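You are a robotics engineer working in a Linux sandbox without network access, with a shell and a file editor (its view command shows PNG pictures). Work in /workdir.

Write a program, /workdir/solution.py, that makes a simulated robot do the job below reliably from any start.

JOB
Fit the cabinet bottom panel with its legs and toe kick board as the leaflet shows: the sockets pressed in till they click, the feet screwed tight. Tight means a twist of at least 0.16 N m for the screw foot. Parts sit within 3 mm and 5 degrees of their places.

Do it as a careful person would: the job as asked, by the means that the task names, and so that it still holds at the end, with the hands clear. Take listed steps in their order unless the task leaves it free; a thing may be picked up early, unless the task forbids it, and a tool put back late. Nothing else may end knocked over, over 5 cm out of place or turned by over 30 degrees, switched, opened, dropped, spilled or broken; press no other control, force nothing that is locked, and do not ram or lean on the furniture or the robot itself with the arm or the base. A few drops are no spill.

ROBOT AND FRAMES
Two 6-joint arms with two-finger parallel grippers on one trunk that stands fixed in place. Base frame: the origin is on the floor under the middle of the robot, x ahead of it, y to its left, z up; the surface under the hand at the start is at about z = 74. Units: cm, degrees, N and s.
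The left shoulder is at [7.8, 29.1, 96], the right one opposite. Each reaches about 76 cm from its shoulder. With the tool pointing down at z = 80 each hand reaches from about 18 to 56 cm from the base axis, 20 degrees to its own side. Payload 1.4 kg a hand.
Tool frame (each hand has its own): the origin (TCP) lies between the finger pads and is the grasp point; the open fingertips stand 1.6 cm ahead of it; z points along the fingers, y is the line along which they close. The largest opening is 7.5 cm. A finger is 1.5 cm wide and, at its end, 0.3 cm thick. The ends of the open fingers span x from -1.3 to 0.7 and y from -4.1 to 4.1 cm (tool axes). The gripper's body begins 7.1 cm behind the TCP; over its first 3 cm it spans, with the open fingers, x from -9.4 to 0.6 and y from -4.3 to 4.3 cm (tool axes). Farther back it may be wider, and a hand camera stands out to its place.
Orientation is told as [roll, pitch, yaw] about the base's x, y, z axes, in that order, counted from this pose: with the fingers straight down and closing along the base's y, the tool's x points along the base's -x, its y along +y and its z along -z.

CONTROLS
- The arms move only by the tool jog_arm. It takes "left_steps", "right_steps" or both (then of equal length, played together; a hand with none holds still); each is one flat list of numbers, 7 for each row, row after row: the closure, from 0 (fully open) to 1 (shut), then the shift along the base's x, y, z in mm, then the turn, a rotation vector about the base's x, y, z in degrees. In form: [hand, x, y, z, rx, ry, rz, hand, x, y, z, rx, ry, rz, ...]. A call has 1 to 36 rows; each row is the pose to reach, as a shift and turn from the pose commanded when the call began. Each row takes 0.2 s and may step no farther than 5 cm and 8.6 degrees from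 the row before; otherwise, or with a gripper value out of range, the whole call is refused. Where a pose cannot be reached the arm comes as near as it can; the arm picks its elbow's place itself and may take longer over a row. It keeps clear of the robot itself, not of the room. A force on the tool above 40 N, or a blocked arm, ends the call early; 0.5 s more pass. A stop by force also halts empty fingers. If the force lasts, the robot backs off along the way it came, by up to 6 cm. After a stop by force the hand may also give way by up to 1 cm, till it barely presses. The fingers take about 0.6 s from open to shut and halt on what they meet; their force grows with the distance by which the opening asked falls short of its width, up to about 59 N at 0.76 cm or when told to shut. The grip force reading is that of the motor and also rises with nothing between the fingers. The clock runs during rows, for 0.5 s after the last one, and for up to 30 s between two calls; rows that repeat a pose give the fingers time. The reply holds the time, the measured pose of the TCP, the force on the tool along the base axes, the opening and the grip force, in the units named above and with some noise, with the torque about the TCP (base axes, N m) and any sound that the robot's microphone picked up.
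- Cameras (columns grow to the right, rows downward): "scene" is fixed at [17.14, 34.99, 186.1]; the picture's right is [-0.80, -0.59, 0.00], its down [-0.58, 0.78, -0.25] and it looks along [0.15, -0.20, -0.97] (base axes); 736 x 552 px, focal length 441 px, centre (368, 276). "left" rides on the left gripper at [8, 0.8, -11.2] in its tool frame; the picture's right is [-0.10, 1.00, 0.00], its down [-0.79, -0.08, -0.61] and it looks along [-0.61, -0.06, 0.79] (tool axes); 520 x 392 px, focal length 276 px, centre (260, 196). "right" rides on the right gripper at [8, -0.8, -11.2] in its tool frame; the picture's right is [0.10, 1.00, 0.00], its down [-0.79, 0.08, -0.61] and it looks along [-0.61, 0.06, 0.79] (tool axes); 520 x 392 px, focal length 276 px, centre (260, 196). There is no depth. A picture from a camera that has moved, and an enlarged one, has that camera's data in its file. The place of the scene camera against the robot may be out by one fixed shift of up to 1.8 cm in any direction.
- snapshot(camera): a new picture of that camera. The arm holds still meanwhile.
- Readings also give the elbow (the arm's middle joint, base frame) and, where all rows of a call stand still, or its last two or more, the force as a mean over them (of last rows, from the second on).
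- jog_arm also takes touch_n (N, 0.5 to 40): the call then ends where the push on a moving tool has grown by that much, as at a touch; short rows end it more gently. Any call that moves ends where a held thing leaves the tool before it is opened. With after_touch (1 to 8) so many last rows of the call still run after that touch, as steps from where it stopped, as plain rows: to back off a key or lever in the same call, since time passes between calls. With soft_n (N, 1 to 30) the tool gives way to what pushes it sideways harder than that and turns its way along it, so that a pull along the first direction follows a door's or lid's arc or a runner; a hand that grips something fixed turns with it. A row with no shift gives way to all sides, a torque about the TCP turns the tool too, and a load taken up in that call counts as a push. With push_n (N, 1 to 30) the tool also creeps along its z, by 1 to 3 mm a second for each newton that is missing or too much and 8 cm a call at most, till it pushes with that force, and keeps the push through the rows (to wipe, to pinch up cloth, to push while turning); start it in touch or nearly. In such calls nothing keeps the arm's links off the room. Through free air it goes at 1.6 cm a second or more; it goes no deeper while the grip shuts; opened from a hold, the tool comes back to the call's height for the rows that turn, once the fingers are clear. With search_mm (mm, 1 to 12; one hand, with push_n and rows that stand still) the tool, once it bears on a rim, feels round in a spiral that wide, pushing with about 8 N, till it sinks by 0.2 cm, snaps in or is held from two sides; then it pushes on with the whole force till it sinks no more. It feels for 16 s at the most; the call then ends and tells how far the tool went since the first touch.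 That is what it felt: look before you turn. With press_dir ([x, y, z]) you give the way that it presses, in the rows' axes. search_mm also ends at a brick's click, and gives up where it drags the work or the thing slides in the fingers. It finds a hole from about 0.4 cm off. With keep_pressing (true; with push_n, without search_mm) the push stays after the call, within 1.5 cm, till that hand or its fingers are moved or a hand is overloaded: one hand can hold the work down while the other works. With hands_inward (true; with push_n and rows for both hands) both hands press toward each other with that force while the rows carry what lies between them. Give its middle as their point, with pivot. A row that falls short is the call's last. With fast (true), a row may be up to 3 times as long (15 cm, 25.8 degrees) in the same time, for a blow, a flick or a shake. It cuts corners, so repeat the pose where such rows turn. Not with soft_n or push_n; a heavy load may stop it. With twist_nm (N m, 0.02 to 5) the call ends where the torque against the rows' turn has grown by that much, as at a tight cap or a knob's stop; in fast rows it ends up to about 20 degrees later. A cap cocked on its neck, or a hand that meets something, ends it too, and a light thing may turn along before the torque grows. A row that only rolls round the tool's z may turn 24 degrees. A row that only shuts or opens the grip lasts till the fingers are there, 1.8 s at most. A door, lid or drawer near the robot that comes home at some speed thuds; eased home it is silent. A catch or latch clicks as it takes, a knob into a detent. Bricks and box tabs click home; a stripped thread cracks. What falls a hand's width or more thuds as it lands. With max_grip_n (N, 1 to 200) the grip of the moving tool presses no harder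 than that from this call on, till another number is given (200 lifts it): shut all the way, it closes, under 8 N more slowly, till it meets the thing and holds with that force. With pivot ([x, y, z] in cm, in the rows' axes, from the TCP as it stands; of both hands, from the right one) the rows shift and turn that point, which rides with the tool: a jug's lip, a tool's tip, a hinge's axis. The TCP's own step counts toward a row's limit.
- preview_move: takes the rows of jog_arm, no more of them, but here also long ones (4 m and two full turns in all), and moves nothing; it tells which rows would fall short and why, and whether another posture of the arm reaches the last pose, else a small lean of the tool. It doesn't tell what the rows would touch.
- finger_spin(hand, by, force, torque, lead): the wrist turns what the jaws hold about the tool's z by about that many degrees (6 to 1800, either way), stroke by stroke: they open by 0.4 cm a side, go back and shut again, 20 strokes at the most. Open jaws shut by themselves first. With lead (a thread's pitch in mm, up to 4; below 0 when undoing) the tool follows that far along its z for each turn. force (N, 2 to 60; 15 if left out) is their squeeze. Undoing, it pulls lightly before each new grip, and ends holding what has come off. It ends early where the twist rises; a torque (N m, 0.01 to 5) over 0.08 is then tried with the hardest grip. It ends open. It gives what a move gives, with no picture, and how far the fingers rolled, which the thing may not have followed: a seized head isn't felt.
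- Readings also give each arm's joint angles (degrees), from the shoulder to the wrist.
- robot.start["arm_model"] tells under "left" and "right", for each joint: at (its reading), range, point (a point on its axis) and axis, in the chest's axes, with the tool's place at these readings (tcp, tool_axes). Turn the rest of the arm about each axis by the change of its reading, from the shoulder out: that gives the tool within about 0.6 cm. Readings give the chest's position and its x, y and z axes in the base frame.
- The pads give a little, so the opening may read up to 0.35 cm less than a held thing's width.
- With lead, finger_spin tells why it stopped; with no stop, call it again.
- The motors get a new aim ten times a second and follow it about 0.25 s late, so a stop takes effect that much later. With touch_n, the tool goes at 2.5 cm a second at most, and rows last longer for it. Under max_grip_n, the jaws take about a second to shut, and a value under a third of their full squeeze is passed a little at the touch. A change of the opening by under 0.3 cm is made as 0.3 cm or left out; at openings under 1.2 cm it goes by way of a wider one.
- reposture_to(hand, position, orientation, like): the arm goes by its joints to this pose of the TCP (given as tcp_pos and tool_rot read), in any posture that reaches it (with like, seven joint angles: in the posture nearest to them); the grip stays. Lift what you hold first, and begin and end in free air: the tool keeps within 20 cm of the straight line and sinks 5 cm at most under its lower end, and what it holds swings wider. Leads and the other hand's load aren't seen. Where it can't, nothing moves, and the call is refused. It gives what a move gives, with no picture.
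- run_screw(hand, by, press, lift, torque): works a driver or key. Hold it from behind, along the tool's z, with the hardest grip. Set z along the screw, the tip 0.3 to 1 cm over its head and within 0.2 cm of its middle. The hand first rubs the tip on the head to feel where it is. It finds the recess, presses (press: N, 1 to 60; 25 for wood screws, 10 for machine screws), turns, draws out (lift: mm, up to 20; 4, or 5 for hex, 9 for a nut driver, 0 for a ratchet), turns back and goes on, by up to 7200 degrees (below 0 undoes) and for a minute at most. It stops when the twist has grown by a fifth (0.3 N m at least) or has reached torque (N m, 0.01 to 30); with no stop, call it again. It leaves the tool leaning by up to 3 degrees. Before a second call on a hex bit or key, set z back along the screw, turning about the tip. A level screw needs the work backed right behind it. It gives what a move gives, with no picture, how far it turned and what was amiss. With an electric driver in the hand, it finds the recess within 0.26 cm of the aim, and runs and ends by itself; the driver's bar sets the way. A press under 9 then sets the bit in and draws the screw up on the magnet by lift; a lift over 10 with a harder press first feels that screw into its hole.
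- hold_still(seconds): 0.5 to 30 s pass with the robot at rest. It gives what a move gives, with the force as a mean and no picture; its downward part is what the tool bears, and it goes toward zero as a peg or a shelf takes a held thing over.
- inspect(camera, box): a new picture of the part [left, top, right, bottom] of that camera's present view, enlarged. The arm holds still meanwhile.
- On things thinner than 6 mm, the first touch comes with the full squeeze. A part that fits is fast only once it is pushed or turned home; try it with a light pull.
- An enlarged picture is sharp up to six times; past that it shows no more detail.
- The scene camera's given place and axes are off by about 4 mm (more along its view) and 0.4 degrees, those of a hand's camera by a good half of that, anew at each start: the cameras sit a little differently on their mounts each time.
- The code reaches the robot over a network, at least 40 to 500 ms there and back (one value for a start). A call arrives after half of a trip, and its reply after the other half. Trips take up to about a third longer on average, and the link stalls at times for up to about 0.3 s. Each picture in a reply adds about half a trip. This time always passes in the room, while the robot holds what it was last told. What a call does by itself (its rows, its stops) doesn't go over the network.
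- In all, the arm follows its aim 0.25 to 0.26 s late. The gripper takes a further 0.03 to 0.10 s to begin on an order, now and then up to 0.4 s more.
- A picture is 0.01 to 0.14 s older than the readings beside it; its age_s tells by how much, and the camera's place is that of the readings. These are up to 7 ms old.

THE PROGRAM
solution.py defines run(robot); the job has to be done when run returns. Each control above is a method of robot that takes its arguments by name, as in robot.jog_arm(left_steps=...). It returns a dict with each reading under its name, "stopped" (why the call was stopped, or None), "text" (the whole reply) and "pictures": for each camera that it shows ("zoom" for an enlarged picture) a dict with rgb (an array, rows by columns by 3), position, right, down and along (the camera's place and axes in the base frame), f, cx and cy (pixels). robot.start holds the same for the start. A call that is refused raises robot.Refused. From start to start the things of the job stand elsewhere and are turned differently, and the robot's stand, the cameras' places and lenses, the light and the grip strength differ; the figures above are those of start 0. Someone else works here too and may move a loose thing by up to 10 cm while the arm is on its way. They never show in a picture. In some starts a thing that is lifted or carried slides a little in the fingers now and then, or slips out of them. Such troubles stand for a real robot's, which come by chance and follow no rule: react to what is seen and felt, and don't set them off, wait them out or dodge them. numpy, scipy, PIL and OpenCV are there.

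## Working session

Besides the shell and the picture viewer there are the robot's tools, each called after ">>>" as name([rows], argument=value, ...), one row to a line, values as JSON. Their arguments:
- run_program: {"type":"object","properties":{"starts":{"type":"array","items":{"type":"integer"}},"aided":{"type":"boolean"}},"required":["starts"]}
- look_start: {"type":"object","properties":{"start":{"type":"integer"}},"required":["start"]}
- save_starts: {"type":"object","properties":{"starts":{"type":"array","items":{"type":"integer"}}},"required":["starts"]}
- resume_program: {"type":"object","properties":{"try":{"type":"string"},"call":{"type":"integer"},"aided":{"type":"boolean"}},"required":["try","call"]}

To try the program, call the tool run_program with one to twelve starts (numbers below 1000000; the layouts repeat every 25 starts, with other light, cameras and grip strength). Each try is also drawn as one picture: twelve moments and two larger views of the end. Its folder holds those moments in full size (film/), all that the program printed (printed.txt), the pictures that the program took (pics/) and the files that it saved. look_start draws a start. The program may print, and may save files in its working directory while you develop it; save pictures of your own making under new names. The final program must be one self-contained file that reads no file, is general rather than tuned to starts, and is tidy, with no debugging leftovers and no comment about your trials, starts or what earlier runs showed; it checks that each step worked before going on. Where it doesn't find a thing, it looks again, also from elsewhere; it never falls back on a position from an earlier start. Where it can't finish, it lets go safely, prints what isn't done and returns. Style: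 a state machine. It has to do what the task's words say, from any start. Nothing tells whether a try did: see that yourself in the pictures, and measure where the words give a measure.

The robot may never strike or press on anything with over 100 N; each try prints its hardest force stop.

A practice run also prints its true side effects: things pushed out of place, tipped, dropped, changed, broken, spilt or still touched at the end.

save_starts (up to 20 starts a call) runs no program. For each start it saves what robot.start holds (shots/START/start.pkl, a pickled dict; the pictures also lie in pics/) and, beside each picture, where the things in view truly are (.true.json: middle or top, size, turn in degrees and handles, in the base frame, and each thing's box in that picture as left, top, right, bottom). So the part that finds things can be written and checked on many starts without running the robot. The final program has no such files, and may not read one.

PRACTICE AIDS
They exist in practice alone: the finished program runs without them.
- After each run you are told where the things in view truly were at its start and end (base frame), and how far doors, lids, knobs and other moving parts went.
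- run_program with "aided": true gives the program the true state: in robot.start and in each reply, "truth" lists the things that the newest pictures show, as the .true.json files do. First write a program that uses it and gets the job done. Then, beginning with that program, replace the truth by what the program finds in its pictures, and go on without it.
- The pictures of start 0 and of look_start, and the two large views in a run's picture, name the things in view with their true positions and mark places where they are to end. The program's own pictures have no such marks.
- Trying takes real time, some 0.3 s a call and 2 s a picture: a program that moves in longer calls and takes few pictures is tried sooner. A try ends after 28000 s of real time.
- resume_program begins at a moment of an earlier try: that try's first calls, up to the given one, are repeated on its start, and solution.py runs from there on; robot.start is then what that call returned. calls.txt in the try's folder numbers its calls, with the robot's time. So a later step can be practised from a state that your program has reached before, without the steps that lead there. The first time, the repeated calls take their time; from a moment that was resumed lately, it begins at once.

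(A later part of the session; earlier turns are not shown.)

```bash
cd /workdir; cat src/68_grip.py; cat src/40_arm.py
```

```text
# ---------------------------------------------------------------- working with a held part

# How a part goes in: how high over its seat it meets the rim, below which height it is in, the force that takes it
# that far, the headings in which it can be dipped in, from where to where it is slid then, and its leading point.
Entry = namedtuple('Entry', 'touch inside force headings slide tip', defaults=(range(0, 360, 30), (-0.35, 0.9), (0, 0, 0)))
ENTRIES = {'socket': Entry(0.9, 0.58, 11), 'leg': Entry(1.6, 1.1, 5, range(45, 360, 90)),
           'clip': Entry(6.0, 5.4, 3, slide=(0.7, -1.2)), 'foot': Entry(1.6, 1.41, 5, slide=(-0.5, 0.9)),
           'board': Entry(1.4, 1.0, 1.5, tip=(0, PIN_Y, 2.75))}
DIP = 9.0
MOST_SAG = np.repeat([0.4, 1.0], 3)
PIN_GAP = 1.28                                          # from a pin to the middle of the eye that it touches
FINE_LEG = Shape('black', LEG.solids, 0.1)


def grips_something(arm, hold):
    return -0.45 < arm.width - hold.width < 0.25


def without_spin(frame, former):
    """The pose with the turn about its own axis that it had before."""
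    return frame @ turn('z', -rotvec(former[:3, :3].T @ frame[:3, :3])[2])


def read_tenon(view, frame, hidden):
    """A standing leg's pose, turned as its square tenon shows."""
    frame, _ = best_match(view, LEG, [frame], 1.5, hidden)
    frame = fit(view, LEG, frame, [1, 1, 0.2, 2, 2, 8], hidden).frame
    return max((fit(view, FINE_LEG, frame @ turn('z', angle), [0.2, 0.2, 0.2, 1, 1, 20], hidden, 0.25, frame[:3, :3])
                for angle in range(0, 90, 15)), key=lambda result: result.support)


class Grip:
    """A part in a hand, and the pose to which it is being worked."""

    def __init__(self, move, part):
        self.arm, self.hold, self.part, self.goal = move.arm, move.hold, part, move.target
        self.entry, self.arm.weight, self.arm.clicked = ENTRIES[part.kind.name], part.kind.weight, False
        planned, self.tip, self.phase, self.mishaps = inv(move.grip), pose(self.entry.tip), 0, 0
        self.sag = np.zeros(6)
        self.held = self.trusted = shifted(planned, step_between(planned, inv(self.arm.tool) @ part.frame)[:3] * [1, 0, 1])

    @property
    def frame(self):
        return self.arm.tool @ self.held

    @property
    def offset(self):
        """Shift and turn from the goal to the part, at its leading point."""
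        return step_between(self.goal @ self.tip, self.frame @ self.tip)

    @property
    def load(self):
        return apply(self.held, np.concatenate([shape.points[::8] for shape, _ in self.part.things]))

    @property
    def place(self):
        """The shift from the goal to the part, in the goal's axes."""
        return self.offset[:3] @ self.goal[:3, :3]

    def tool_at(self, offset):
        return nudged(self.goal @ self.tip, offset) @ inv(self.held @ self.tip)

    def tool_for(self, height=0.0):
        return self.tool_at(np.r_[height * UP, 0, 0, 0])

    def tool_by(self, place):
        """The tool pose to ask for, so that the part comes to a place given in the goal's axes."""
        return self.tool_at(np.r_[self.goal[:3, :3] @ place, 0, 0, 0] - self.sag)

    def move_by(self, *places):
        """Takes the part through free air to these places, and learns at each by how much the arm misses it."""
        for place in places:
            self.arm.line(self.tool_by(place))
            miss = self.offset - np.r_[self.goal[:3, :3] @ place, 0, 0, 0]
            self.sag = np.clip(self.sag + 0.4 * miss, -MOST_SAG, MOST_SAG)
            debug('  by', np.array(place), self.place - place, self.offset[3:])
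        self.check()

    def push(self, places, forces, point=None):
        """Takes the part through places while it is pushed with forces at a point of it, all in the goal's axes."""
        point, tools = self.entry.tip if point is None else point, map(self.tool_by, places)
        self.arm.play([self.arm.aim_for(tool, self.goal[:3, :3] @ force, apply(tool @ self.held, point))
                       for tool, force in zip(tools, forces)])
        debug('  push', np.array(places[-1]), np.array(forces[-1]), '->', self.place, self.offset[3:], 'F %.1f' % self.arm.pressing())
        self.check()

    def stand_level(self):
        """Presses the board's lower edge down at its goal's height and takes from that how high and how level it lies in the fingers."""
        for _ in range(4):
            place = self.place * [1, 1, 0]
            self.push([place] * 6, np.outer([0, 1, 2, 3, 4, 4], -UP), np.zeros(3))
            error = step_between(np.eye(4), inv(self.goal) @ self.frame) * [0, 0, 1, 0, 1, 0]
            self.held = self.trusted = inv(self.arm.tool) @ self.goal @ nudged(inv(self.goal) @ self.frame, -error)
            debug('  level', error)
            if abs(error[2]) < 0.4 and abs(error[4]) < 1.5:
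                return
        raise Setback('the board does not stand level')

    def check(self):
        if not grips_something(self.arm, self.hold):
            raise Setback(f'the {self.part.kind.name} is not in the fingers')

    def refit(self, view, world, doubtful=False):
        """Takes from the hand's picture how the part lies in the fingers; a large slide counts only where it shows plainly."""
        tool, kind, guess = self.arm.tool, self.part.kind, self.frame
        hidden = world.hiding(view, kind.shape, guess, self.part)
        tight, loose = (fit(view, kind.shape, guess, spread, hidden, reach, tool[:3, :3], tool @ self.trusted)
                        for spread, reach in (([0.2, 0.15, 0.2, 1, 1, 3], 0.5), ([1, 0.3, 1, 3, 15, 10], 1.3)))
        lead = 0.06 if loose.support > 0.8 or doubtful else 0.25
        slid = loose.support > tight.support + lead + 0.3 * ramp(loose.cover, 0.4, 0.15)
        found = loose if slid else tight
        if found.support > 0.3:
            self.held = inv(tool) @ (found.frame if kind.period else without_spin(found.frame, guess))
            self.trusted = self.held if slid or found.cover > 0.55 else self.trusted
        debug('  inhand', step_between(guess, self.frame), 'tight %.2f %.2f %.2f' % tight[2:], 'loose %.2f' % loose.support, 'SLID' * bool(slid))
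        keep('hand', view, [(kind.shape, self.frame)], hidden)

    def aim(self, offset, force, way=-UP):
        tool = self.tool_at(np.asarray(offset, float))
        return self.arm.aim_for(tool, force * way, (tool @ self.held @ self.tip)[:3, 3])

    def work(self, offsets, forces):
        """Takes the part through these offsets from the goal while it is pressed down with these forces."""
        self.arm.play([self.aim(offset, force) for offset, force in zip(offsets, forces)], joint_step=3.5)
        debug('  work ->', self.offset, 'F %.1f' % self.arm.pressing(), self.arm.width)
        self.check()

    def press(self, height, force, rows=4, place=None):
        """Brings the part upright to a height over the goal and presses it down there; returns the height reached."""
        offset = np.r_[self.offset[:2] if place is None else place, height, 0, 0, 0]
        way = firm_way(self.arm, self.arm.tool, force) if force > 12 else -UP
        self.arm.play(list(np.linspace(self.arm.aim, self.aim(offset, force, way), rows + 1)[1:]))
        debug('  press %.2f %.0f ->' % (height, force), self.offset, 'F %.1f' % self.arm.pressing(), self.arm.width)
        self.check()
        return self.offset[2]

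    def feel_rim(self, place):
        """Rests the part on the rim beside the hole and takes the goal's height from that; False if it is in already."""
        entry = self.entry
        self.work([np.r_[place[:2], entry.touch + up, 0, 0, 0] for up in (0.5, 0.5, 0.5, 0.3, 0, 0, 0, 0, 0)],
                  np.array([0, 0, 0, 0, 0.1, 0.4, 0.7, 1, 1]) * entry.force)
        error = self.offset - np.r_[place[:2], entry.touch, 0, 0, 0]
        if error[2] < -0.7 or error[:3] @ unit(place) < -0.4:
            return False
        self.goal = shifted(self.goal, error[2] * UP)
        self.work([np.r_[place[:2], entry.touch + 0.6, 0, 0, 0]] * 2 + [np.r_[0, 0, entry.touch + 0.6, 0, 0, 0]] * 2, [0] * 4)
        return True

    def swings(self):
        """Whether the part follows a swing to either side; one that is caught in its hole does not."""
        middle, swing, ends = self.offset, np.r_[1.1 * self.goal[:3, 0], 0, 0, 0], []
        for side in (1, -1, 0):
            self.work([middle + side * swing] * 4, [0] * 4)
            ends.append(self.place[0])
        debug('  swing %.2f' % (ends[0] - ends[1]))
        return ends[0] - ends[1] > 1.0

    def dips(self, obstacles):
        """The directions in which the arm has the reach and the room to dip the part, the best first."""
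        arm, ways = self.arm, (self.goal[:3, :3] @ rot_about('z', list(self.entry.headings)))[:, :, 0]
        tools = np.array([self.tool_at(np.r_[self.entry.touch * UP, DIP * np.cross(UP, way)]) for way in ways])
        gaps = clearance(*robot_points(arm.side, tools, self.hold.width), obstacles.supports + obstacles.others)
        outward = ways @ unit(arm.tool[:3, 0] * [-1, -1, 0])
        costs = 4 * ramp(joint_margin(arm.joints_near(tools)), 28, 8) + 4 * ramp(gaps, 0.4, -0.4) - 0.6 * abs(outward) - 0.2 * outward
        debug('  dips', costs)
        return ways[np.argsort(costs)[:(costs < costs.min() + 1.5).sum()]]

    def spiral(self, radii, forces, yaw, count):
        """Rubs the part over the rim in a spiral, from the first radius and force to the second, and ends in the middle.

        The force swells and ebbs on the way, since friction holds the soft arm back.
        """
        angle, height = np.radians(45) * np.arange(count) + self.phase, self.entry.touch - 0.05
        reach, pushes = np.linspace(*radii, count), np.linspace(*forces, count) * (1 + 0.7 * np.sin(1.7 * angle))
        offsets = np.c_[reach * np.cos(angle), reach * np.sin(angle), np.full(count, height),
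                        np.cos(0.6 * angle), np.sin(0.6 * angle), yaw * np.sin(0.77 * angle)]
        self.phase += 2
        self.work([offsets[0], *offsets, *[[0, 0, height, 0, 0, 0]] * 2], [0, *pushes, *[forces[1]] * 2])

    def tilt_in(self, way, yaw):
        """Dips the part's low edge past the rim, slides it up against the far side and rights it there."""
        lean, (start, end) = DIP * np.cross(UP, way), self.entry.slide
        marks = [(start, 0.6, 0, 0, 0), (start, 0.6, 1, 0, 0), (start, 0.4, 1, 0, 0), (start, 0, 1, 0, 1.5),
                 (end / 3, -0.1, 1, yaw, 1.5), (end, -0.1, 1, -yaw, 1.5), (0.8 * end, -0.1, 0.5, yaw, 2.5),
                 (0.55 * end, -0.1, 0, -yaw, 3), (0.1 * end, -0.1, -0.15, 0, 3)]
        marks = np.array([np.r_[along * way + (self.entry.touch + up) * UP, tilt * lean + spin * UP, force]
                          for along, up, tilt, spin, force in marks])
        rows = np.concatenate([marks[:1]] + [np.linspace(a, b, 4)[1:] for a, b in zip(marks, marks[1:])])
        self.work(rows[:, :6], rows[:, 6])

    def take_anew(self):
        """Lets a part that is jammed in its hole right itself between the fingers."""
        height = self.press(self.offset[2], 0)
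        self.arm.work_fingers(self.hold.width + 0.8)
        self.arm.work_fingers(0)
        self.held = self.trusted = inv(self.arm.tool) @ shifted(self.goal, height / 2 * UP)
        self.check()

    def lower(self):
        """Lowers the part where it is till something bears it."""
        for _ in range(25):
            if self.arm.pressing() > 2 or apply(self.frame, self.part.kind.shape.points)[:, 2].min() < TABLE_Z:
                return
            self.arm.line(shifted(self.arm.tool, -1.2 * UP))

    def let_go(self):
        self.arm.weight = 0.0
        self.press(self.offset[2], 0)
        self.part.frame = self.frame
        self.arm.work_fingers(self.hold.width + self.hold.play)
        self.arm.line(backed_off(self.arm.tool))


# ---------------------------------------------------------------- the arms

FINGERS_DOWN = np.diag([-1.0, 1.0, -1.0])
JOINT_LOW = np.array([-148, -88, 25, -88, 2, -118.0])
JOINT_HIGH = np.array([173, 118, 175, 88, 178, 118.0])
JOINT_POINTS = np.array([[0, 0, 0], [2, 0, 0], [2, 0, 26.4], [26.5, 0, 32.4], [26.5, 0, 25], [26.5, 0, 25]])
STIFFNESS = np.radians([80, 80, 80, 10, 10, 10])        # N m per degree
DEAD_BAND = 0.28                                        # degrees that friction holds a joint off its aim
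LOAD_SHARE = 0.42                                       # of the links' give, what a push at the hand brings out
FULL_OPENING = 7.5
OUT_OF_REACH = 'out of reach'
# What the readings miss: joint offsets, give of the links (degrees per N m), place of the base, camera mount.
ERROR_MEAN = np.r_[np.zeros(6), 0.07, 0.07, 0.07, 0.55, 0.7, 0.6, np.zeros(12)]
ERROR_SPREAD = np.r_[[2.0] * 6, 0.01, 0.1, 0.1, 0.3, 0.3, 0.01, [1.5] * 3, 0.2, 0.2, 0.6, [0.04] * 3, [0.25] * 3]


class Setback(Exception):
    """A step did not go as planned."""


def tool_axes(heading, tilt=0):
    """Fingers down, then swung out by tilt toward the heading."""
    return rot_about('z', heading) @ rot_about('y', -np.asarray(tilt)) @ FINGERS_DOWN


def shoulder(side):
    return np.array([6.0, 30.0 * side, 96.0])


def joints_for(side, tools):
    """The six joint angles that bring the tool to each pose; out of reach the elbow is straight."""
    wrist = (tools @ [-4.4, 0, -16.63, 1])[..., :3] - shoulder(side)
    ahead, fingers = unit(wrist * [1, 1, 0]), tools[..., :3, 2]
    across = np.cross(UP, ahead)
    pitch = np.arctan2((fingers * ahead).sum(-1), fingers[..., 2]) % (2 * np.pi)
    out, up = (wrist * ahead).sum(-1) - 2 - 7.4 * np.sin(pitch), wrist[..., 2] - 7.4 * np.cos(pitch)
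    upper, fore, reach = 26.4, np.hypot(24.5, 6), np.hypot(out, up)
    raised = np.arccos(np.clip((upper ** 2 + reach ** 2 - fore ** 2) / (2 * upper * reach), -1, 1))
    bent = np.arccos(np.clip((upper ** 2 + fore ** 2 - reach ** 2) / (2 * upper * fore), -1, 1))
    lift, elbow = np.pi / 2 - np.arctan2(up, out) - raised, np.pi - bent + np.arctan2(6, 24.5)
    hinge = np.cross(np.sin(pitch)[..., None] * ahead + np.cos(pitch)[..., None] * UP, across)
    back = -tools[..., :3, 0]
    roll = np.arctan2(-(np.cross(hinge, back) * fingers).sum(-1), (hinge * back).sum(-1))
    swing = np.arcsin(np.clip((fingers * across).sum(-1), -1, 1))
    return np.degrees(np.stack([-side * np.arctan2(wrist[..., 1], wrist[..., 0]), lift, elbow,
                                pitch - lift - elbow, np.pi / 2 + side * swing, side * roll], -1))


def unstretched(joints, least):
    """Draws the hand in till the elbow has this bend at least; near a straight elbow the force readings run wild."""
    return joints + np.maximum(least - joints[..., 2:3], 0) * np.array([0, -0.49, 1, -0.51, 0, 0])


def joint_margin(joints):
    return np.minimum(joints - JOINT_LOW, JOINT_HIGH - joints).min(-1)


def linkage(side, joints):
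    """The tool's pose, and a point and the direction of each joint's axis."""
    axes = np.array([[0, 0, -side], [0, 1, 0], [0, 1, 0], [0, 1, 0], [side, 0, 0], [0, 0, side]], float)
    frame, points, directions = pose(shoulder(side)), [], []
    for point, axis, turned in zip(JOINT_POINTS, axes, rot(axes * (joints - [0, 0, 90, 90, 90, 0])[:, None])):
        points.append(apply(frame, point))
        directions.append(frame[:3, :3] @ axis)
        frame = frame @ pose(point - turned @ point, turned)
    return frame @ pose([22.1, 0, 8.37], FINGERS_DOWN), np.array(points), np.array(directions)


def jacobian(side, joints, point):
    """Joint torques (N m) for each unit of force (N) at a point and of torque."""
    _, points, directions = linkage(side, joints)
    return np.c_[np.cross(directions, point - points) / 100, directions]


def weight_torques(side, joints):
    tool, points, directions = linkage(side, joints)
    links = [((points[1] + points[2]) / 2, 1.2, 1), ((points[2] + points[3]) / 2, 0.9, 2),
             (points[4], 0.4, 3), (apply(tool, [-4, 0, -10]), 0.7, 5)]
    return sum((np.cross(middle - points, -0.0981 * mass * UP) * directions).sum(1) * (np.arange(6) <= last)
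               for middle, mass, last in links)


def true_tool(side, joints, errors, load=0.0):
    """Where the tool really is at these joint readings, while the joints bear down with load (N m)."""
    bent = joints + errors[:6] + errors[6:12] * (weight_torques(side, joints) - LOAD_SHARE * load)
    return nudged(np.eye(4), errors[12:18]) @ linkage(side, bent)[0]


class Arm:
    """One arm with its gripper and camera: knows its true pose and moves it."""

    def __init__(self, robot, name):
        self.robot, self.name, self.side = robot, name, 1 if name == 'left' else -1
        self.errors, self.mount, self.white = ERROR_MEAN.copy(), np.eye(4), None
        self.closure, self.weight, self.parked, self.aim_known, self.clicked = 0.0, 0.0, False, False, False
        self.take(robot.start)
        self.aim = self.ordered = self.joints

    def take(self, reply):
        axes = Rotation.from_euler('xyz', reply[self.name + '_tool_rot'], degrees=True).as_matrix() @ FINGERS_DOWN
        self.reading = pose(reply[self.name + '_tcp_pos'], axes)
        self.joints = joints_for(self.side, self.reading)
        self.width, self.twist = reply[self.name + '_grip_width'], reply[self.name + '_wrist_torque'][2]
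        self.clicked |= any(sound in str(reply.get('heard')) for sound in ('snap', 'click'))
        self.stopped = reply.get('stopped')
        if self.stopped:
            self.aim, self.ordered, self.aim_known = self.joints, self.joints, False

    @property
    def load(self):
        """The torques with which the joints press on something, beyond their friction."""
        lag = self.aim - self.joints
        return STIFFNESS * (lag - np.clip(lag, -DEAD_BAND, DEAD_BAND))

    @property
    def tool(self):
        return true_tool(self.side, self.joints, self.errors, self.load)

    @property
    def lagging(self):
        lag = step_between(self.reading, linkage(self.side, self.aim)[0])
        return norm(lag[:3]) > 1.3 or norm(lag[3:]) > 3

    def pressing(self):
        """The force with which the tool presses down."""
        slopes = jacobian(self.side, self.joints, self.reading[:3, 3])
        return -np.linalg.lstsq(slopes[:, :3], self.load, rcond=None)[0][2]

    def joints_near(self, tools):
        """The joint readings for tool poses, but for the give of the links."""
        return joints_for(self.side, inv(nudged(np.eye(4), self.errors[12:18])) @ tools) - self.errors[:6]

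    def joints_at(self, tool):
        """The joint readings at which the tool really has this pose."""
        joints = self.joints_near(tool)
        return unstretched(joints - self.errors[6:12] * weight_torques(self.side, joints), JOINT_LOW[2] + 1)

    def lead(self, joints, force, point):
        """By how much the aims must run ahead of these joint readings to press with a force at a point."""
        torques = jacobian(self.side, joints + self.errors[:6], point)[:, :3] @ force
        return torques * (1 / STIFFNESS + LOAD_SHARE * self.errors[6:12])

    def aim_for(self, tool, force, point):
        """The joint aims at which the tool has this pose while it presses with a force at a point."""
        joints = self.joints_at(tool)
        return joints + self.lead(joints, force, point)

    def order_for(self, aim):
        """The joint angles to ask for, so that the weight in the hand brings the arm down to this aim."""
        return aim + self.weight * jacobian(self.side, aim, linkage(self.side, aim)[0][:3, 3])[:, 2] / STIFFNESS

    def strides(self, path):
        """For each step along a path of joint angles: the tool's shift, its swing, and the turn of lift or elbow."""
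        poses = [linkage(self.side, joints)[0] for joints in path]
        steps = np.array([step_between(a, b) for a, b in zip(poses, poses[1:])])
        return np.c_[norm(steps[:, :3]), norm(steps[:, 3:]), abs(np.diff(path, axis=0))[:, 1:3].max(1)]

    def play(self, aims, joint_step=90.0, **options):
        """Runs through joint aims, a row or more each; returns why it was stopped, if it was."""
        self.parked = False
        widest, done = 25 if options.get('fast') else 8.5, 0
        orders = [self.ordered, *map(self.order_for, aims)]
        counts = (self.strides(orders) / [0.54 * widest, 0.96 * widest, joint_step]).max(1).astype(int) + 1
        aims, orders = (np.concatenate([path[:1]] + [np.linspace(a, b, n + 1)[1:] for a, b, n in zip(path, path[1:], counts)])
                        for path in ([self.aim, *aims], orders))
        poses = [linkage(self.side, order)[0] for order in orders]
        while done < len(poses) - 1:
            rows = [np.zeros(6)]
            for tool in poses[done + 1:done + 37]:
                row = step_between(poses[done], tool)
                if len(rows) > 1 and (norm(row[3:]) > 170 or norm(row[3:] - rows[-1][3:]) > widest):
                    break
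                rows.append(row)
            steps = [float(x) for row in rows[1:] for x in (self.closure, *10 * row[:3], *row[3:])]
            reply = self.robot.jog_arm(**{self.name + '_steps': steps}, **options)
            done += len(rows) - 1
            self.aim, self.ordered = aims[done], orders[done]
            self.take(reply)
            if OUT_OF_REACH in reply['text'] and not self.stopped:
                debug('  SHORT', [line for line in reply['text'].split('\n') if OUT_OF_REACH in line], self.aim, self.joints)
                self.reposture(self.joints)
                self.stopped = OUT_OF_REACH
            if self.stopped:
                break
        return self.stopped

    def paced(self, path, shift, swing):
        """Rows of at most this shift and swing along a path of joint aims from the present one, eased at both ends."""
        path = np.array([self.aim, *path])
        fine = np.concatenate([np.linspace(a, b, int(abs(b - a).max() / 4) + 2)[1:] for a, b in zip(path, path[1:])])
        fine = np.r_[path[:1], fine]
        length = np.r_[0, np.cumsum((self.strides(fine) / [shift, swing, 1.7 * shift]).max(1) + 1e-6)]
        for count in itertools.count(1):
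            row = np.arange(count)
            strides = np.minimum(1, np.minimum(1.8 * (row + 1), 0.3 * (count - row) ** 2) / shift)
            if strides.sum() >= length[-1]:
                marks = np.cumsum(strides) / strides.sum() * length[-1]
                return list(np.stack([np.interp(marks, length, column) for column in fine.T], -1))

    def follow(self, path, shift=4.0, swing=7.5):
        """Moves through free air along joint readings, the last of them landed with friction allowed for."""
        before = path[max(len(path) - 3, 0)] if len(path) > 1 else self.joints
        last = path[-1] + np.clip(path[-1] - before, -0.6 * DEAD_BAND, 0.6 * DEAD_BAND)
        stopped = self.play(self.paced([*path[:-1], last], shift, swing), **({'fast': True} if swing > 8 else {}))
        if stopped == OUT_OF_REACH:
            self.reposture(last)
        elif stopped:
            raise Setback(f'the {self.name} arm was stopped: {stopped}')

    def line(self, *tools):
        """Moves the tool along straight lines."""
        path = []
        for start, end in zip([self.tool, *tools], tools):
            step = step_between(start, end)
            count = int(max(norm(step[:3]) / 2, norm(step[3:]) / 10)) + 1
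            path += [self.joints_at(nudged(start, step * (k + 1) / count)) for k in range(count)]
        self.follow(path, 2.0)

    def reposture(self, joints):
        """Goes straight to these joint readings, which also makes the aim known again."""
        order = self.order_for(joints)
        tool = linkage(self.side, order)[0]
        angles = Rotation.from_matrix(tool[:3, :3] @ FINGERS_DOWN).as_euler('xyz', degrees=True)
        reply = self.robot.reposture_to(hand=self.name, position=tool[:3, 3].tolist(), orientation=angles.tolist(),
                                        like=np.insert(joints, 2, 0).tolist())
        self.aim, self.ordered, self.aim_known = joints, order, True
        self.take(reply)

    def settle(self):
        """After a stop the robot's aim is only roughly known; this sets it anew."""
        if not self.aim_known:
            self.reposture(self.aim)

    @property
    def parking(self):
        return pose([8, 55 * self.side, 100], tool_axes(85 * self.side))

    def open_to(self, width):
        """Sets the opening for the next move."""
        self.closure = float(np.clip(1 - width / FULL_OPENING, 0, 1))

    def work_fingers(self, width):
        self.open_to(width)
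        self.play([self.aim] * 2)

    def view_of(self, picture):
        """A picture of the hand's camera with its true pose, and the gripper marked as hiding things."""
        tool = self.tool
        view = View(picture, self.white, tool @ nudged(np.eye(4), self.errors[18:]) @ self.mount @ inv(self.reading))
        grow = int(0.2 * view.pixels_per_cm(tool[:3, 3]))
        view.hidden = (view.mask([(fingertips(self.width), tool)], grow // 2 + 1)
                       | view.mask([(gripper_body(self.width), tool)], grow * 2))
        return view

    def mark_in(self, view):
        """Marks what this arm hides in the view of another camera."""
        joints = apply(nudged(np.eye(4), self.errors[12:18]), linkage(self.side, self.joints + self.errors[:6])[1])
        links = np.linspace(joints[1:4], joints[2:5], 10).reshape(-1, 3)
        hand, radii = hand_points(self.width)
        for point, radius in zip(np.r_[links, apply(self.tool, hand)], np.r_[np.full(len(links), 6.5), radii + 1.2]):
            cv2.circle(view.hidden, view.project(point).astype(int).tolist(), int(radius * view.pixels_per_cm(point)), 1, -1)

    def look(self):
        return self.view_of(self.robot.snapshot(camera=self.name)['pictures'][self.name])

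    def zoom(self, view, point, span):
        """An enlarged picture about span (cm) high round a point of the present view."""
        return self.view_of(self.robot.inspect(camera=self.name, box=view.box(point, span))['pictures']['zoom'])
```

```bash
cd /workdir; cat src/30_vision.py; cat dev/dbg.py dev/guard.py
```

```text
# ---------------------------------------------------------------- pictures

Fit = namedtuple('Fit', 'frame information support cover score')


class View:
    """One picture, the pose of its camera, and the colour that white has in it."""

    def __init__(self, picture, white=None, correction=np.eye(4)):
        axes = np.array([picture['right'], picture['down'], picture['along']], float).T
        self.frame = correction @ pose(picture['position'], Rotation.from_matrix(axes).as_matrix())
        self.focal, self.centre = picture['f'], np.array([picture['cx'], picture['cy']], float)
        self.rgb = np.asarray(picture['rgb'], np.float32)
        self.white = white
        self.hidden = np.zeros(self.rgb.shape[:2], np.uint8)
        self._colours = {}

    @property
    def eye(self):
        return self.frame[:3, 3]

    def project(self, points):
        local = (np.asarray(points, float) - self.eye) @ self.frame[:3, :3]
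        return self.centre + self.focal * local[..., :2] / np.maximum(local[..., 2:], 0.5)

    def lift(self, pixels, height):
        """Where the rays through these pixels pass a height."""
        flat = (np.asarray(pixels, float) - self.centre) / self.focal
        rays = flat @ self.frame[:3, :2].T + self.frame[:3, 2]
        return self.eye + rays * (height - self.eye[2]) / np.minimum(rays[..., 2:], -1e-3)

    def pixels_per_cm(self, point):
        return self.focal / max((point - self.eye) @ self.frame[:3, 2], 1.0)

    def shows(self, points, border=0):
        pixels = self.project(points)
        return ((pixels > border) & (pixels < np.array(self.hidden.shape[::-1]) - border)).all(-1)

    def box(self, point, span):
        """The part of the picture about span (cm) high round a point."""
        size = np.array(self.hidden.shape[::-1])
        half = size / 2 * np.clip(span * self.pixels_per_cm(point) / size[1], 1 / 6, 1)
        middle = np.clip(self.project(point), half, size - half)
        return [int(round(edge)) for edge in np.r_[middle - half, middle + half]]

    def colour(self, name):
        """For each pixel, how much it looks like the named material."""
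        if name not in self._colours:
            smooth = (cv2.GaussianBlur(self.rgb, (0, 0), 0.8) + 3) / (self.white + 3)
            red, green, blue = np.log(smooth).transpose(2, 0, 1)
            self._colours[name] = COLOURS[name](smooth.mean(-1), red - green, blue - green).astype(np.float32)
        return self._colours[name]

    def polygon(self, points, origin=(0, 0)):
        return cv2.convexHull(np.clip((self.project(points) - origin - 0.5) * 16, -1e6, 1e6).astype(np.int32))

    def paint(self, mask, shape, frame, origin=(0, 0)):
        """Marks what the shape covers in a mask whose corner lies at origin."""
        for solid in shape.solids:
            layer = cv2.fillConvexPoly(np.zeros_like(mask), self.polygon(apply(frame, solid.corners), origin), 1, shift=4)
            for hole in solid.holes:
                if hole.low[0, 2] <= solid.low[0, 2]:
                    near, far = (cv2.fillConvexPoly(np.zeros_like(mask), self.polygon(apply(frame, rim), origin), 1, shift=4)
                                 for rim in (hole.high, hole.low))
                    layer[near & far > 0] = 0
            mask |= layer
        return mask

    def mask(self, things, grow=2):
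        """The pixels that the robot or one of these (shape, pose) pairs hides."""
        mask = np.zeros_like(self.hidden)
        for shape, frame in things:
            if self.shows(apply(frame, shape.corners), -100).any():
                self.paint(mask, shape, frame)
        return cv2.dilate(mask, np.ones((2 * grow + 1,) * 2, np.uint8)) | self.hidden


COLOURS = {
    'white': lambda light, red, blue: ramp(light, 0.42, 0.6) * ramp(blue, -0.22, -0.12) * ramp(red, 0.2, 0.12),
    'black': lambda light, red, blue: ramp(light, 0.42, 0.3) * ramp(red - blue - 0.5 * ramp(light, 0.3, 0.08), 0.42, 0.22),
    'orange': lambda light, red, blue: ramp(red - blue + 0.8 * light, 1.08, 1.4) * ramp(red, 0.22, 0.32),
    'grey': lambda light, red, blue: ramp(red - blue, 0.3, 0.1) * ramp(light, 0.12, 0.22) * ramp(light, 0.85, 0.72),
    'brown': lambda light, red, blue: ramp(red + 0.6 * blue, 0.04, 0.1) * ramp(light, 0.58, 0.47) * ramp(red, 0.13, 0.2) * ramp(blue, -0.8, -0.6),
    'wood': lambda light, red, blue: ramp(blue, -0.13, -0.21) * ramp(light, 0.25, 0.35),
    'pink': lambda light, red, blue: ramp(red + 0.6 * blue, 0.025, 0.06) * ramp(light, 0.42, 0.52) * ramp(red, 0.4, 0.3),
}


def sample(image, pixels):
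    return map_coordinates(image, [pixels[..., 1] - 0.5, pixels[..., 0] - 0.5], order=1, mode='nearest')


def template(view, shape, frame):
    """The pixels that a shape covers, those in a band round it, and the corner of both."""
    band = max(2, round(0.25 * view.pixels_per_cm(apply(frame, shape.middle))))
    pixels = np.clip(view.project(apply(frame, shape.corners)), -400, 1100)
    origin = np.floor(pixels.min(0)).astype(int) - band - 1
    size = np.ceil(pixels.max(0)).astype(int) + band + 1 - origin
    inside = view.paint(np.zeros(size[::-1], np.uint8), shape, frame, origin)
    around = cv2.dilate(inside, cv2.getStructuringElement(cv2.MORPH_ELLIPSE, (2 * band + 1,) * 2)) - inside
    return inside.astype(np.float32), around.astype(np.float32), origin


def match(view, shape, frame, reach, hidden):
    """Slides a shape's outline over the picture, up to reach (cm) each way: best score and shift in pixels."""
    inside, around, origin = template(view, shape, frame)
    reach = int(reach * view.pixels_per_cm(apply(frame, shape.middle)))
    size = tuple(int(n) + 2 * reach for n in inside.shape[::-1])
    cut = np.float32([[1, 0, reach - origin[0]], [0, 1, reach - origin[1]]])
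    free = cv2.warpAffine((1 - hidden).astype(np.float32), cut, size, flags=cv2.INTER_NEAREST)
    colour = cv2.warpAffine(view.colour(shape.colour), cut, size, flags=cv2.INTER_NEAREST) * free
    inner, outer = (cv2.matchTemplate(colour, kernel, cv2.TM_CCORR)
                    / (0.9 * cv2.matchTemplate(free, kernel, cv2.TM_CCORR) + 0.1 * kernel.sum() + 1e-6)
                    for kernel in (inside, around))
    _, best, _, at = cv2.minMaxLoc(inner - 0.8 * outer)
    return best, np.array(at) - reach


def slid(view, shape, frame, shift):
    """The pose, moved at its height so that its picture moves by shift."""
    middle = apply(frame, shape.middle)
    return shifted(frame, view.lift(view.project(middle) + shift, middle[2]) - middle)


def find_edges(view, shape, frame, reach, hidden):
    """Pairs the shape's visible edge points with the steps in the picture near them."""
    points, outward, outline = shape.seen_from(apply(inv(frame), view.eye))
    pixels = view.project(apply(frame, points))
    normals = unit(view.project(apply(frame, points + 0.01 * outward)) - pixels)
    usable = view.shows(apply(frame, points), 3) & (sample(hidden, pixels) == 0)
    cover = usable[outline].mean() if outline.any() else 0.0
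    points, outline, pixels, normals = points[usable], outline[usable], pixels[usable], normals[usable]
    steps = np.arange(-reach - 2, reach + 2.1, 0.5)
    line = pixels[:, None] + steps[:, None] * normals[:, None]
    along = 0.7 * normals[:, None, ::-1] * [1, -1]
    profile = np.stack([sample(view.rgb[..., c], line + along) + sample(view.rgb[..., c], line - along)
                        for c in range(3)], -1) / 2
    slope = norm(profile[:, 5:-3] - profile[:, 3:-5]) / view.white.mean()
    own = sample(view.colour(shape.colour), line)
    before, after = own[:, :-8], own[:, 8:]
    fitting = np.where(outline[:, None], np.clip(before - after, 0, 1) + 0.24 * before, before * after)
    peak = (slope >= np.roll(slope, 1, 1)) & (slope >= np.roll(slope, -1, 1))
    peak[:, [0, -1]] = False
    merit = np.sqrt(slope) * fitting * peak * np.exp(-0.5 * (steps[4:-4] / reach) ** 2) * (sample(hidden, line[:, 4:-4]) == 0)
    row, best = np.arange(len(points)), np.clip(merit.argmax(1), 1, merit.shape[1] - 2)
    left, mid, right = (slope[row, best + k] for k in (-1, 0, 1))
    offset = steps[4:-4][best] + 0.5 * np.clip(0.5 * (left - right) / (left - 2 * mid + right - 1e-9), -1, 1)
    weight = ramp(mid, 0.015, 0.15) * ramp(fitting[row, best], 0.05, 0.4) * (merit[row, best] > 0)
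    return points, pixels + offset[:, None] * normals, normals, weight, outline, cover


def fit(view, shape, frame, spread, hidden=None, reach=0.5, axes=np.eye(3), expected=None):
    """Moves a pose till the shape's edges lie on those of the picture.

    spread: how far the pose may lie from the expected one, along and about the given axes.
    """
    hidden = view.hidden if hidden is None else hidden
    centred = pose(shape.middle)
    expected = (frame if expected is None else expected) @ centred
    both = np.kron(np.eye(2), axes)
    prior = both @ np.diag(1 / np.square(spread)) @ both.T
    scale = view.pixels_per_cm(apply(frame, shape.middle))
    reaches = np.round(np.geomspace(max(reach * scale, 3), 2, 5 if reach * scale > 5 else 3))
    for pixels in reaches:
        points, found, normals, strength, outline, cover = find_edges(view, shape, frame, pixels, hidden)
        if strength.sum() < 6:
            return Fit(frame, np.zeros((6, 6)), 0.0, cover, 0.0)
        tolerance = 0.22 * pixels
        for _ in range(4):
            world, middle = apply(frame, points), frame @ centred
            at = view.project(world)
            miss = ((found - at) * normals).sum(1)
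            local = np.c_[normals * view.focal, -(normals * (at - view.centre)).sum(1)]
            pull = local @ view.frame[:3, :3].T / ((world - view.eye) @ view.frame[:3, 2])[:, None]
            slopes = np.c_[pull, np.radians(np.cross(world - middle[:3, 3], pull))]
            weight = strength / (1 + (miss / tolerance) ** 2) / tolerance ** 2 * min(1, 60 / strength.sum())
            information = slopes.T @ (slopes * weight[:, None])
            step = np.linalg.solve(information + prior, slopes.T @ (weight * miss) - prior @ step_between(expected, middle))
            frame = nudged(middle, step) @ inv(centred)
    good = (abs(miss) < max(0.8, 0.06 * scale)) & (strength > 0.3)
    support = good[outline].mean() if outline.any() else 0.0
    return Fit(frame, information, support, cover, match(view, shape, frame, 0, hidden)[0])


# ---- development aids
import os, pickle, time
np.set_printoptions(precision=2, suppress=True, linewidth=200)
_LOG = None
CLOCK = {'t': 0, 'n': 0}
def debug(*a):
    global _LOG
    if os.path.exists('src'):
        return print(*a)
    if _LOG is None:
        _LOG = open('out.txt', 'w')
    print('[%d %.0f]' % (CLOCK['n'], CLOCK['t']), *a, file=_LOG, flush=True)
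class Spy:
    def __init__(s, robot):
        s.truth = None; s._r = robot; s.start = robot.start; s.Refused = robot.Refused; s.last = robot.start
    def __getattr__(s, name):
        def call(**k):
            r = getattr(s._r, name)(**k); CLOCK['n'] += 1; CLOCK['t'] = r.get('time_s', CLOCK['t']); s.last = r
            if r.get('truth') is not None and 'pictures' in r and r['pictures']: s.truth = CLOCK['truth'] = r['truth']
            extra = {a: b for a, b in r.items() if not a.startswith(('left', 'right', 'chest', 'text', 'time_s', 'pictures', 'truth', 'both')) and b is not None}
            extra = {a: b for a, b in extra.items() if 'joints allow' not in a and not a.startswith(('stopped in', 'stops so'))}
            if STOP.get('raw') and name == 'jog_arm':
                h = 'left' if 'left_steps' in k else 'right'
                debug('   raw', len(k[h + '_steps']) // 7, np.array(k[h + '_steps'][-6:]), 'pos', np.array(r[h + '_tcp_pos']), np.array(r[h + '_tool_rot']), 'F', np.array(r[h + '_contact_force']), 'T', np.array(r[h + '_wrist_torque']), 'J', np.array(r[h + '_joint angles']))
                if STOP['raw'] > 1: debug('   text', r['text'].replace('\n', ' | '))
            if extra and name not in ('snapshot', 'inspect'): debug('   reply', name, extra)
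            return r
        return call
def keep(tag, view, items, hidden=None):
    "saves an overlay picture"
    if os.path.exists('src'): return
    im = (255 * (view.rgb / 255) ** .6).astype('uint8')[..., ::-1].copy()
    hidden = view.hidden if hidden is None else hidden
    im[(hidden > 0) & (cv2.erode(hidden, np.ones((3, 3), 'uint8')) == 0)] = (255, 120, 0)
    k = 2 if im.shape[1] < 600 else 1.5
    im = cv2.resize(im, None, fx=k, fy=k, interpolation=cv2.INTER_CUBIC)
    for sh, T in items:
        P, _, ol = sh.seen_from(apply(inv(T), view.eye))
        for p, s in zip(view.project(apply(T, P)) * k - .5, ol):
            if abs(p).max() < 5000: cv2.circle(im, tuple(int(x) for x in p * 8), 7, (0, 0, 255) if s else (0, 255, 0), -1, cv2.LINE_AA, 3)
    cv2.imwrite('k%04d_%s.jpg' % (CLOCK['n'], tag), im, [1, 85])
    if tag in STOP.get('views', ()):
        names = {id(v): n for n, v in globals().items() if isinstance(v, Shape)}; names.update({id(k.sunk): k.name + ' sunk' for k in ALL_KINDS.values()})
        stash('V' + tag, dict(frame=view.frame, focal=view.focal, centre=view.centre, white=view.white, rgb=view.rgb.astype('uint8'), hidden=np.packbits(view.hidden), mask=np.packbits(hidden), items=[(names.get(id(s)), T) for s, T in items], truth=CLOCK.get('truth')))
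def stash(tag, obj):
    if not os.path.exists('src'): pickle.dump(obj, open('s%04d_%s.pkl' % (CLOCK['n'], tag), 'wb'))
def why_short(arm, path, width, load, obstacles):
    tools = np.array([true_tool(arm.side, joints, arm.errors) for joints in path])
    points, radii = robot_points(arm.side, tools, width)
    if load is not None:
        points, radii = np.concatenate([points, apply(tools, load)], 1), np.r_[radii, np.zeros(len(load))]
    things = obstacles.supports + obstacles.others
    gaps = clearance(points, radii, things, table=True); k = 1 + gaps[1:-1].argmin()
    names = {id(v): n for n, v in globals().items() if isinstance(v, Shape)}
    g = min((float(clearance(points[k], radii, [t])), names.get(id(t[0]), '?')) for t in things)
    ball = np.argmin(clearance(points[k][:, None], radii[:, None], things))
    return 'k%d gap %.1f ends %.1f %.1f %s ball %d at %s' % (k, gaps[k], gaps[0], gaps[-1], g[1], ball, points[k][ball])
TRUE_NAMES = {'leg socket': 'socket', 'plinth leg': 'leg', 'kick clip': 'clip', 'screw foot': 'foot', 'toe kick board': 'board', 'leg holder': 'leg holder', 'socket holder': 'socket holder', 'cabinet bottom panel': 'panel'}
ALL_KINDS = {k.name: k for k in [SOCKETS, LEGS, CLIPS, FEET, BOARDS] + HOLDERS}
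def truth_of(job, part, frame=None):
    T = getattr(job.robot, 'truth', None) or []
    mid = apply(part.frame if frame is None else frame, part.kind.shape.middle)
    mine = [t for t in T if TRUE_NAMES.get(t['name']) == part.kind.name]
    if not mine: return ''
    t = min(mine, key=lambda t: norm(np.array(t['centre']) - mid)); P = [p for p in T if p['name'].startswith('cab')]
    return 'TRUE %s yaw %s tilt %s' % (t['centre'], t['yaw'], t['tilt']) + (' panel %s %s' % (P[0]['centre'][:2], P[0]['yaw']) if P else '')
def truth_all(job):
    T = getattr(job.robot, 'truth', None) or []
    P = [t for t in T if t['name'].startswith('cab')]
    P = CLOCK['P'] = P or CLOCK.get('P')
    if not P: return 'TRUE no panel'
    F = inv(pose(np.array(P[0]['centre']) + 0.9 * UP, rot_about('z', P[0]['yaw'] + 90)))
    out = []
    for name, tag in (('toe kick board', 'B'), ('kick clip', 'c'), ('screw foot', 'f')):
        for t in sorted((t for t in T if t['name'] == name), key=lambda t: t['centre'][1]):
            p = apply(F, t['centre'])
            if abs(p[0]) < 14 and abs(p[1]) < 14 and p[0] < 0: out.append('%s %.1f %.1f %.1f' % (tag, *p) + (' /%.0f' % wrapped(t['yaw'] - P[0]['yaw']) if tag != 'f' else '') + (' tilt %s' % t['tilt'] if t['tilt'] else ''))
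    return 'TRUE ' + ' | '.join(out)
def truth_now(job):
    if not job.robot.start.get('truth'): return ''
    job.robot.inspect(camera='scene', box=job.scene.wide.box(job.world.panel[:3, 3], 44)); return truth_all(job)
def show_world(job, views):
    w = job.world
    for p in w.loose: debug('  W', p.kind.name, p.middle, 'yaw %.0f lean %.0f' % (yaw_of(p.frame), lean_of(p.frame)), p.sunk)
    debug('  missing', {k: w.missing(v) for k, v in ALL_KINDS.items() if w.missing(v)})
    if views: keep('world', views[-1], [t for p in w.loose for t in p.things] + [(PANEL, w.panel)] + w.fixtures[1:])
    if not w.fitted: stash('W', (w.panel, [(p.kind.name, p.frame, p.sunk) for p in w.loose], w.fixtures[1][1], w.table))
def _part(p): return dict(vars(p), kind=p.kind.name)
def _unpart(d):
    p = Part(ALL_KINDS[d['kind']], d['frame']); vars(p).update(d); p.kind = ALL_KINDS[d['kind']]; return p
class Enough(BaseException): pass
STOP = {}
def checkpoint(job, state):
    if state is State.CHOOSE:
        w = job.world
        stash('J', dict(arms=[{k: v for k, v in vars(a).items() if k != 'robot'} for a in job.arms], scene=(job.scene.correction, job.scene.white),
                        panel=w.panel, grid=w.grid, table=w.table, leaflet=w.fixtures[1][1], loose=[_part(p) for p in w.loose],
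                        fitted={k: _part(p) for k, p in w.fitted.items()}, left=len(job.steps), lumps=[T for _, T in w.lumps], steps=[(k.name, s) for k, s in job.steps], arm=job.arms.index(job.arm), clock=dict(CLOCK)))
        if len(job.steps) <= STOP.get('left', -1): raise Enough()
    if CLOCK['t'] > STOP.get('t', 1e9) or job.setbacks > STOP.get('setbacks', 99): raise Enough()
def revive(robot, f):
    D = pickle.load(open(f, 'rb')); job = Job(robot)
    for a, d in zip(job.arms, D['arms']): vars(a).update(d); a.ordered = d.get('ordered', a.aim)
    job.scene.correction, job.scene.white = D['scene']; w = job.world = World(D['panel']); w.grid, w.table = D['grid'], D['table']
    w.fixtures[1] = (LEAFLET, D['leaflet']); w.loose = [_unpart(p) for p in D['loose']]; w.fitted = {k: _unpart(p) for k, p in D['fitted'].items()}
    w.lumps = [(LUMP, T) for T in D.get('lumps', [])]; job.steps = [(ALL_KINDS[k], s) for k, s in D['steps']] if 'steps' in D else job.steps[len(job.steps) - D['left']:]; job.arm = job.arms[D['arm']]; job.calibrated = list(job.arms); CLOCK.update(D['clock'])
    return job
def _experiments():
    if STOP.get('noscrew'):
        def screw(self):
            self.steps.pop(0); return State.CHOOSE
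        Job.screw = screw
    if STOP.get('naive'):
        global overrun
        wise = overrun; plain_leave = Job.leave
        overrun = lambda *a: -1 if STOP['naive'] else wise(*a)
        def leave(self, pressed=True):
            STOP['naive'] = 0; return plain_leave(self, pressed)
        Job.leave = leave
    if STOP.get('nudge'):
        plain_approach = Job.approach
        def approach(self):
            if STOP['nudge']:
                x, y, a = STOP['nudge'].pop(0); old = self.world.panel
                self.world.place_panel(shifted(old, [x, y, 0]) @ turn('z', a)); debug('  NUDGE', x, y, a)
                if self.move.final: self.move = self.move._replace(target=self.world.panel @ inv(old) @ self.move.target)
            return plain_approach(self)
        Job.approach = approach
    if STOP.get('steps'): STEPS[:] = [STEPS[k] for k in STOP['steps']]
    if STOP.get('again'):
        plain = Job.verify_board
        def verify_board(self):
            state = plain(self)
            if not self.steps and STOP['again']:
                STOP['again'] -= 1; self.steps.append((BOARDS, 2)); self.world.loose.append(self.world.fitted.pop(('board', 2)))
                self.part.set_downs = 1
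            return state
        Job.verify_board = verify_board
        plain_hang = Job.hang
        def hang(self):
            global PIN_GAP
            if STOP.get('sabotage') and not STOP['again']:
                STOP['sabotage'] = 0; PIN_GAP = -0.1 if CLOCK['n'] % 2 else 2.66; debug('  SABOTAGE', PIN_GAP)
            try: return plain_hang(self)
            finally: PIN_GAP = 1.28
        Job.hang = hang
def run(robot):
    import traceback, glob
    _experiments()
    robot = Spy(robot); t0 = time.process_time()
    try:
        if STOP.get('resume'): job = revive(robot, STOP["resume"]); job.scene.look(); job.run(State.CHOOSE)
        else: Job(robot).run()
    except Enough: print('stopped early')
    except Exception: debug(traceback.format_exc()); print('EXC', traceback.format_exc()[-200:])
    debug('cpu %.0f' % (time.process_time() - t0))
```

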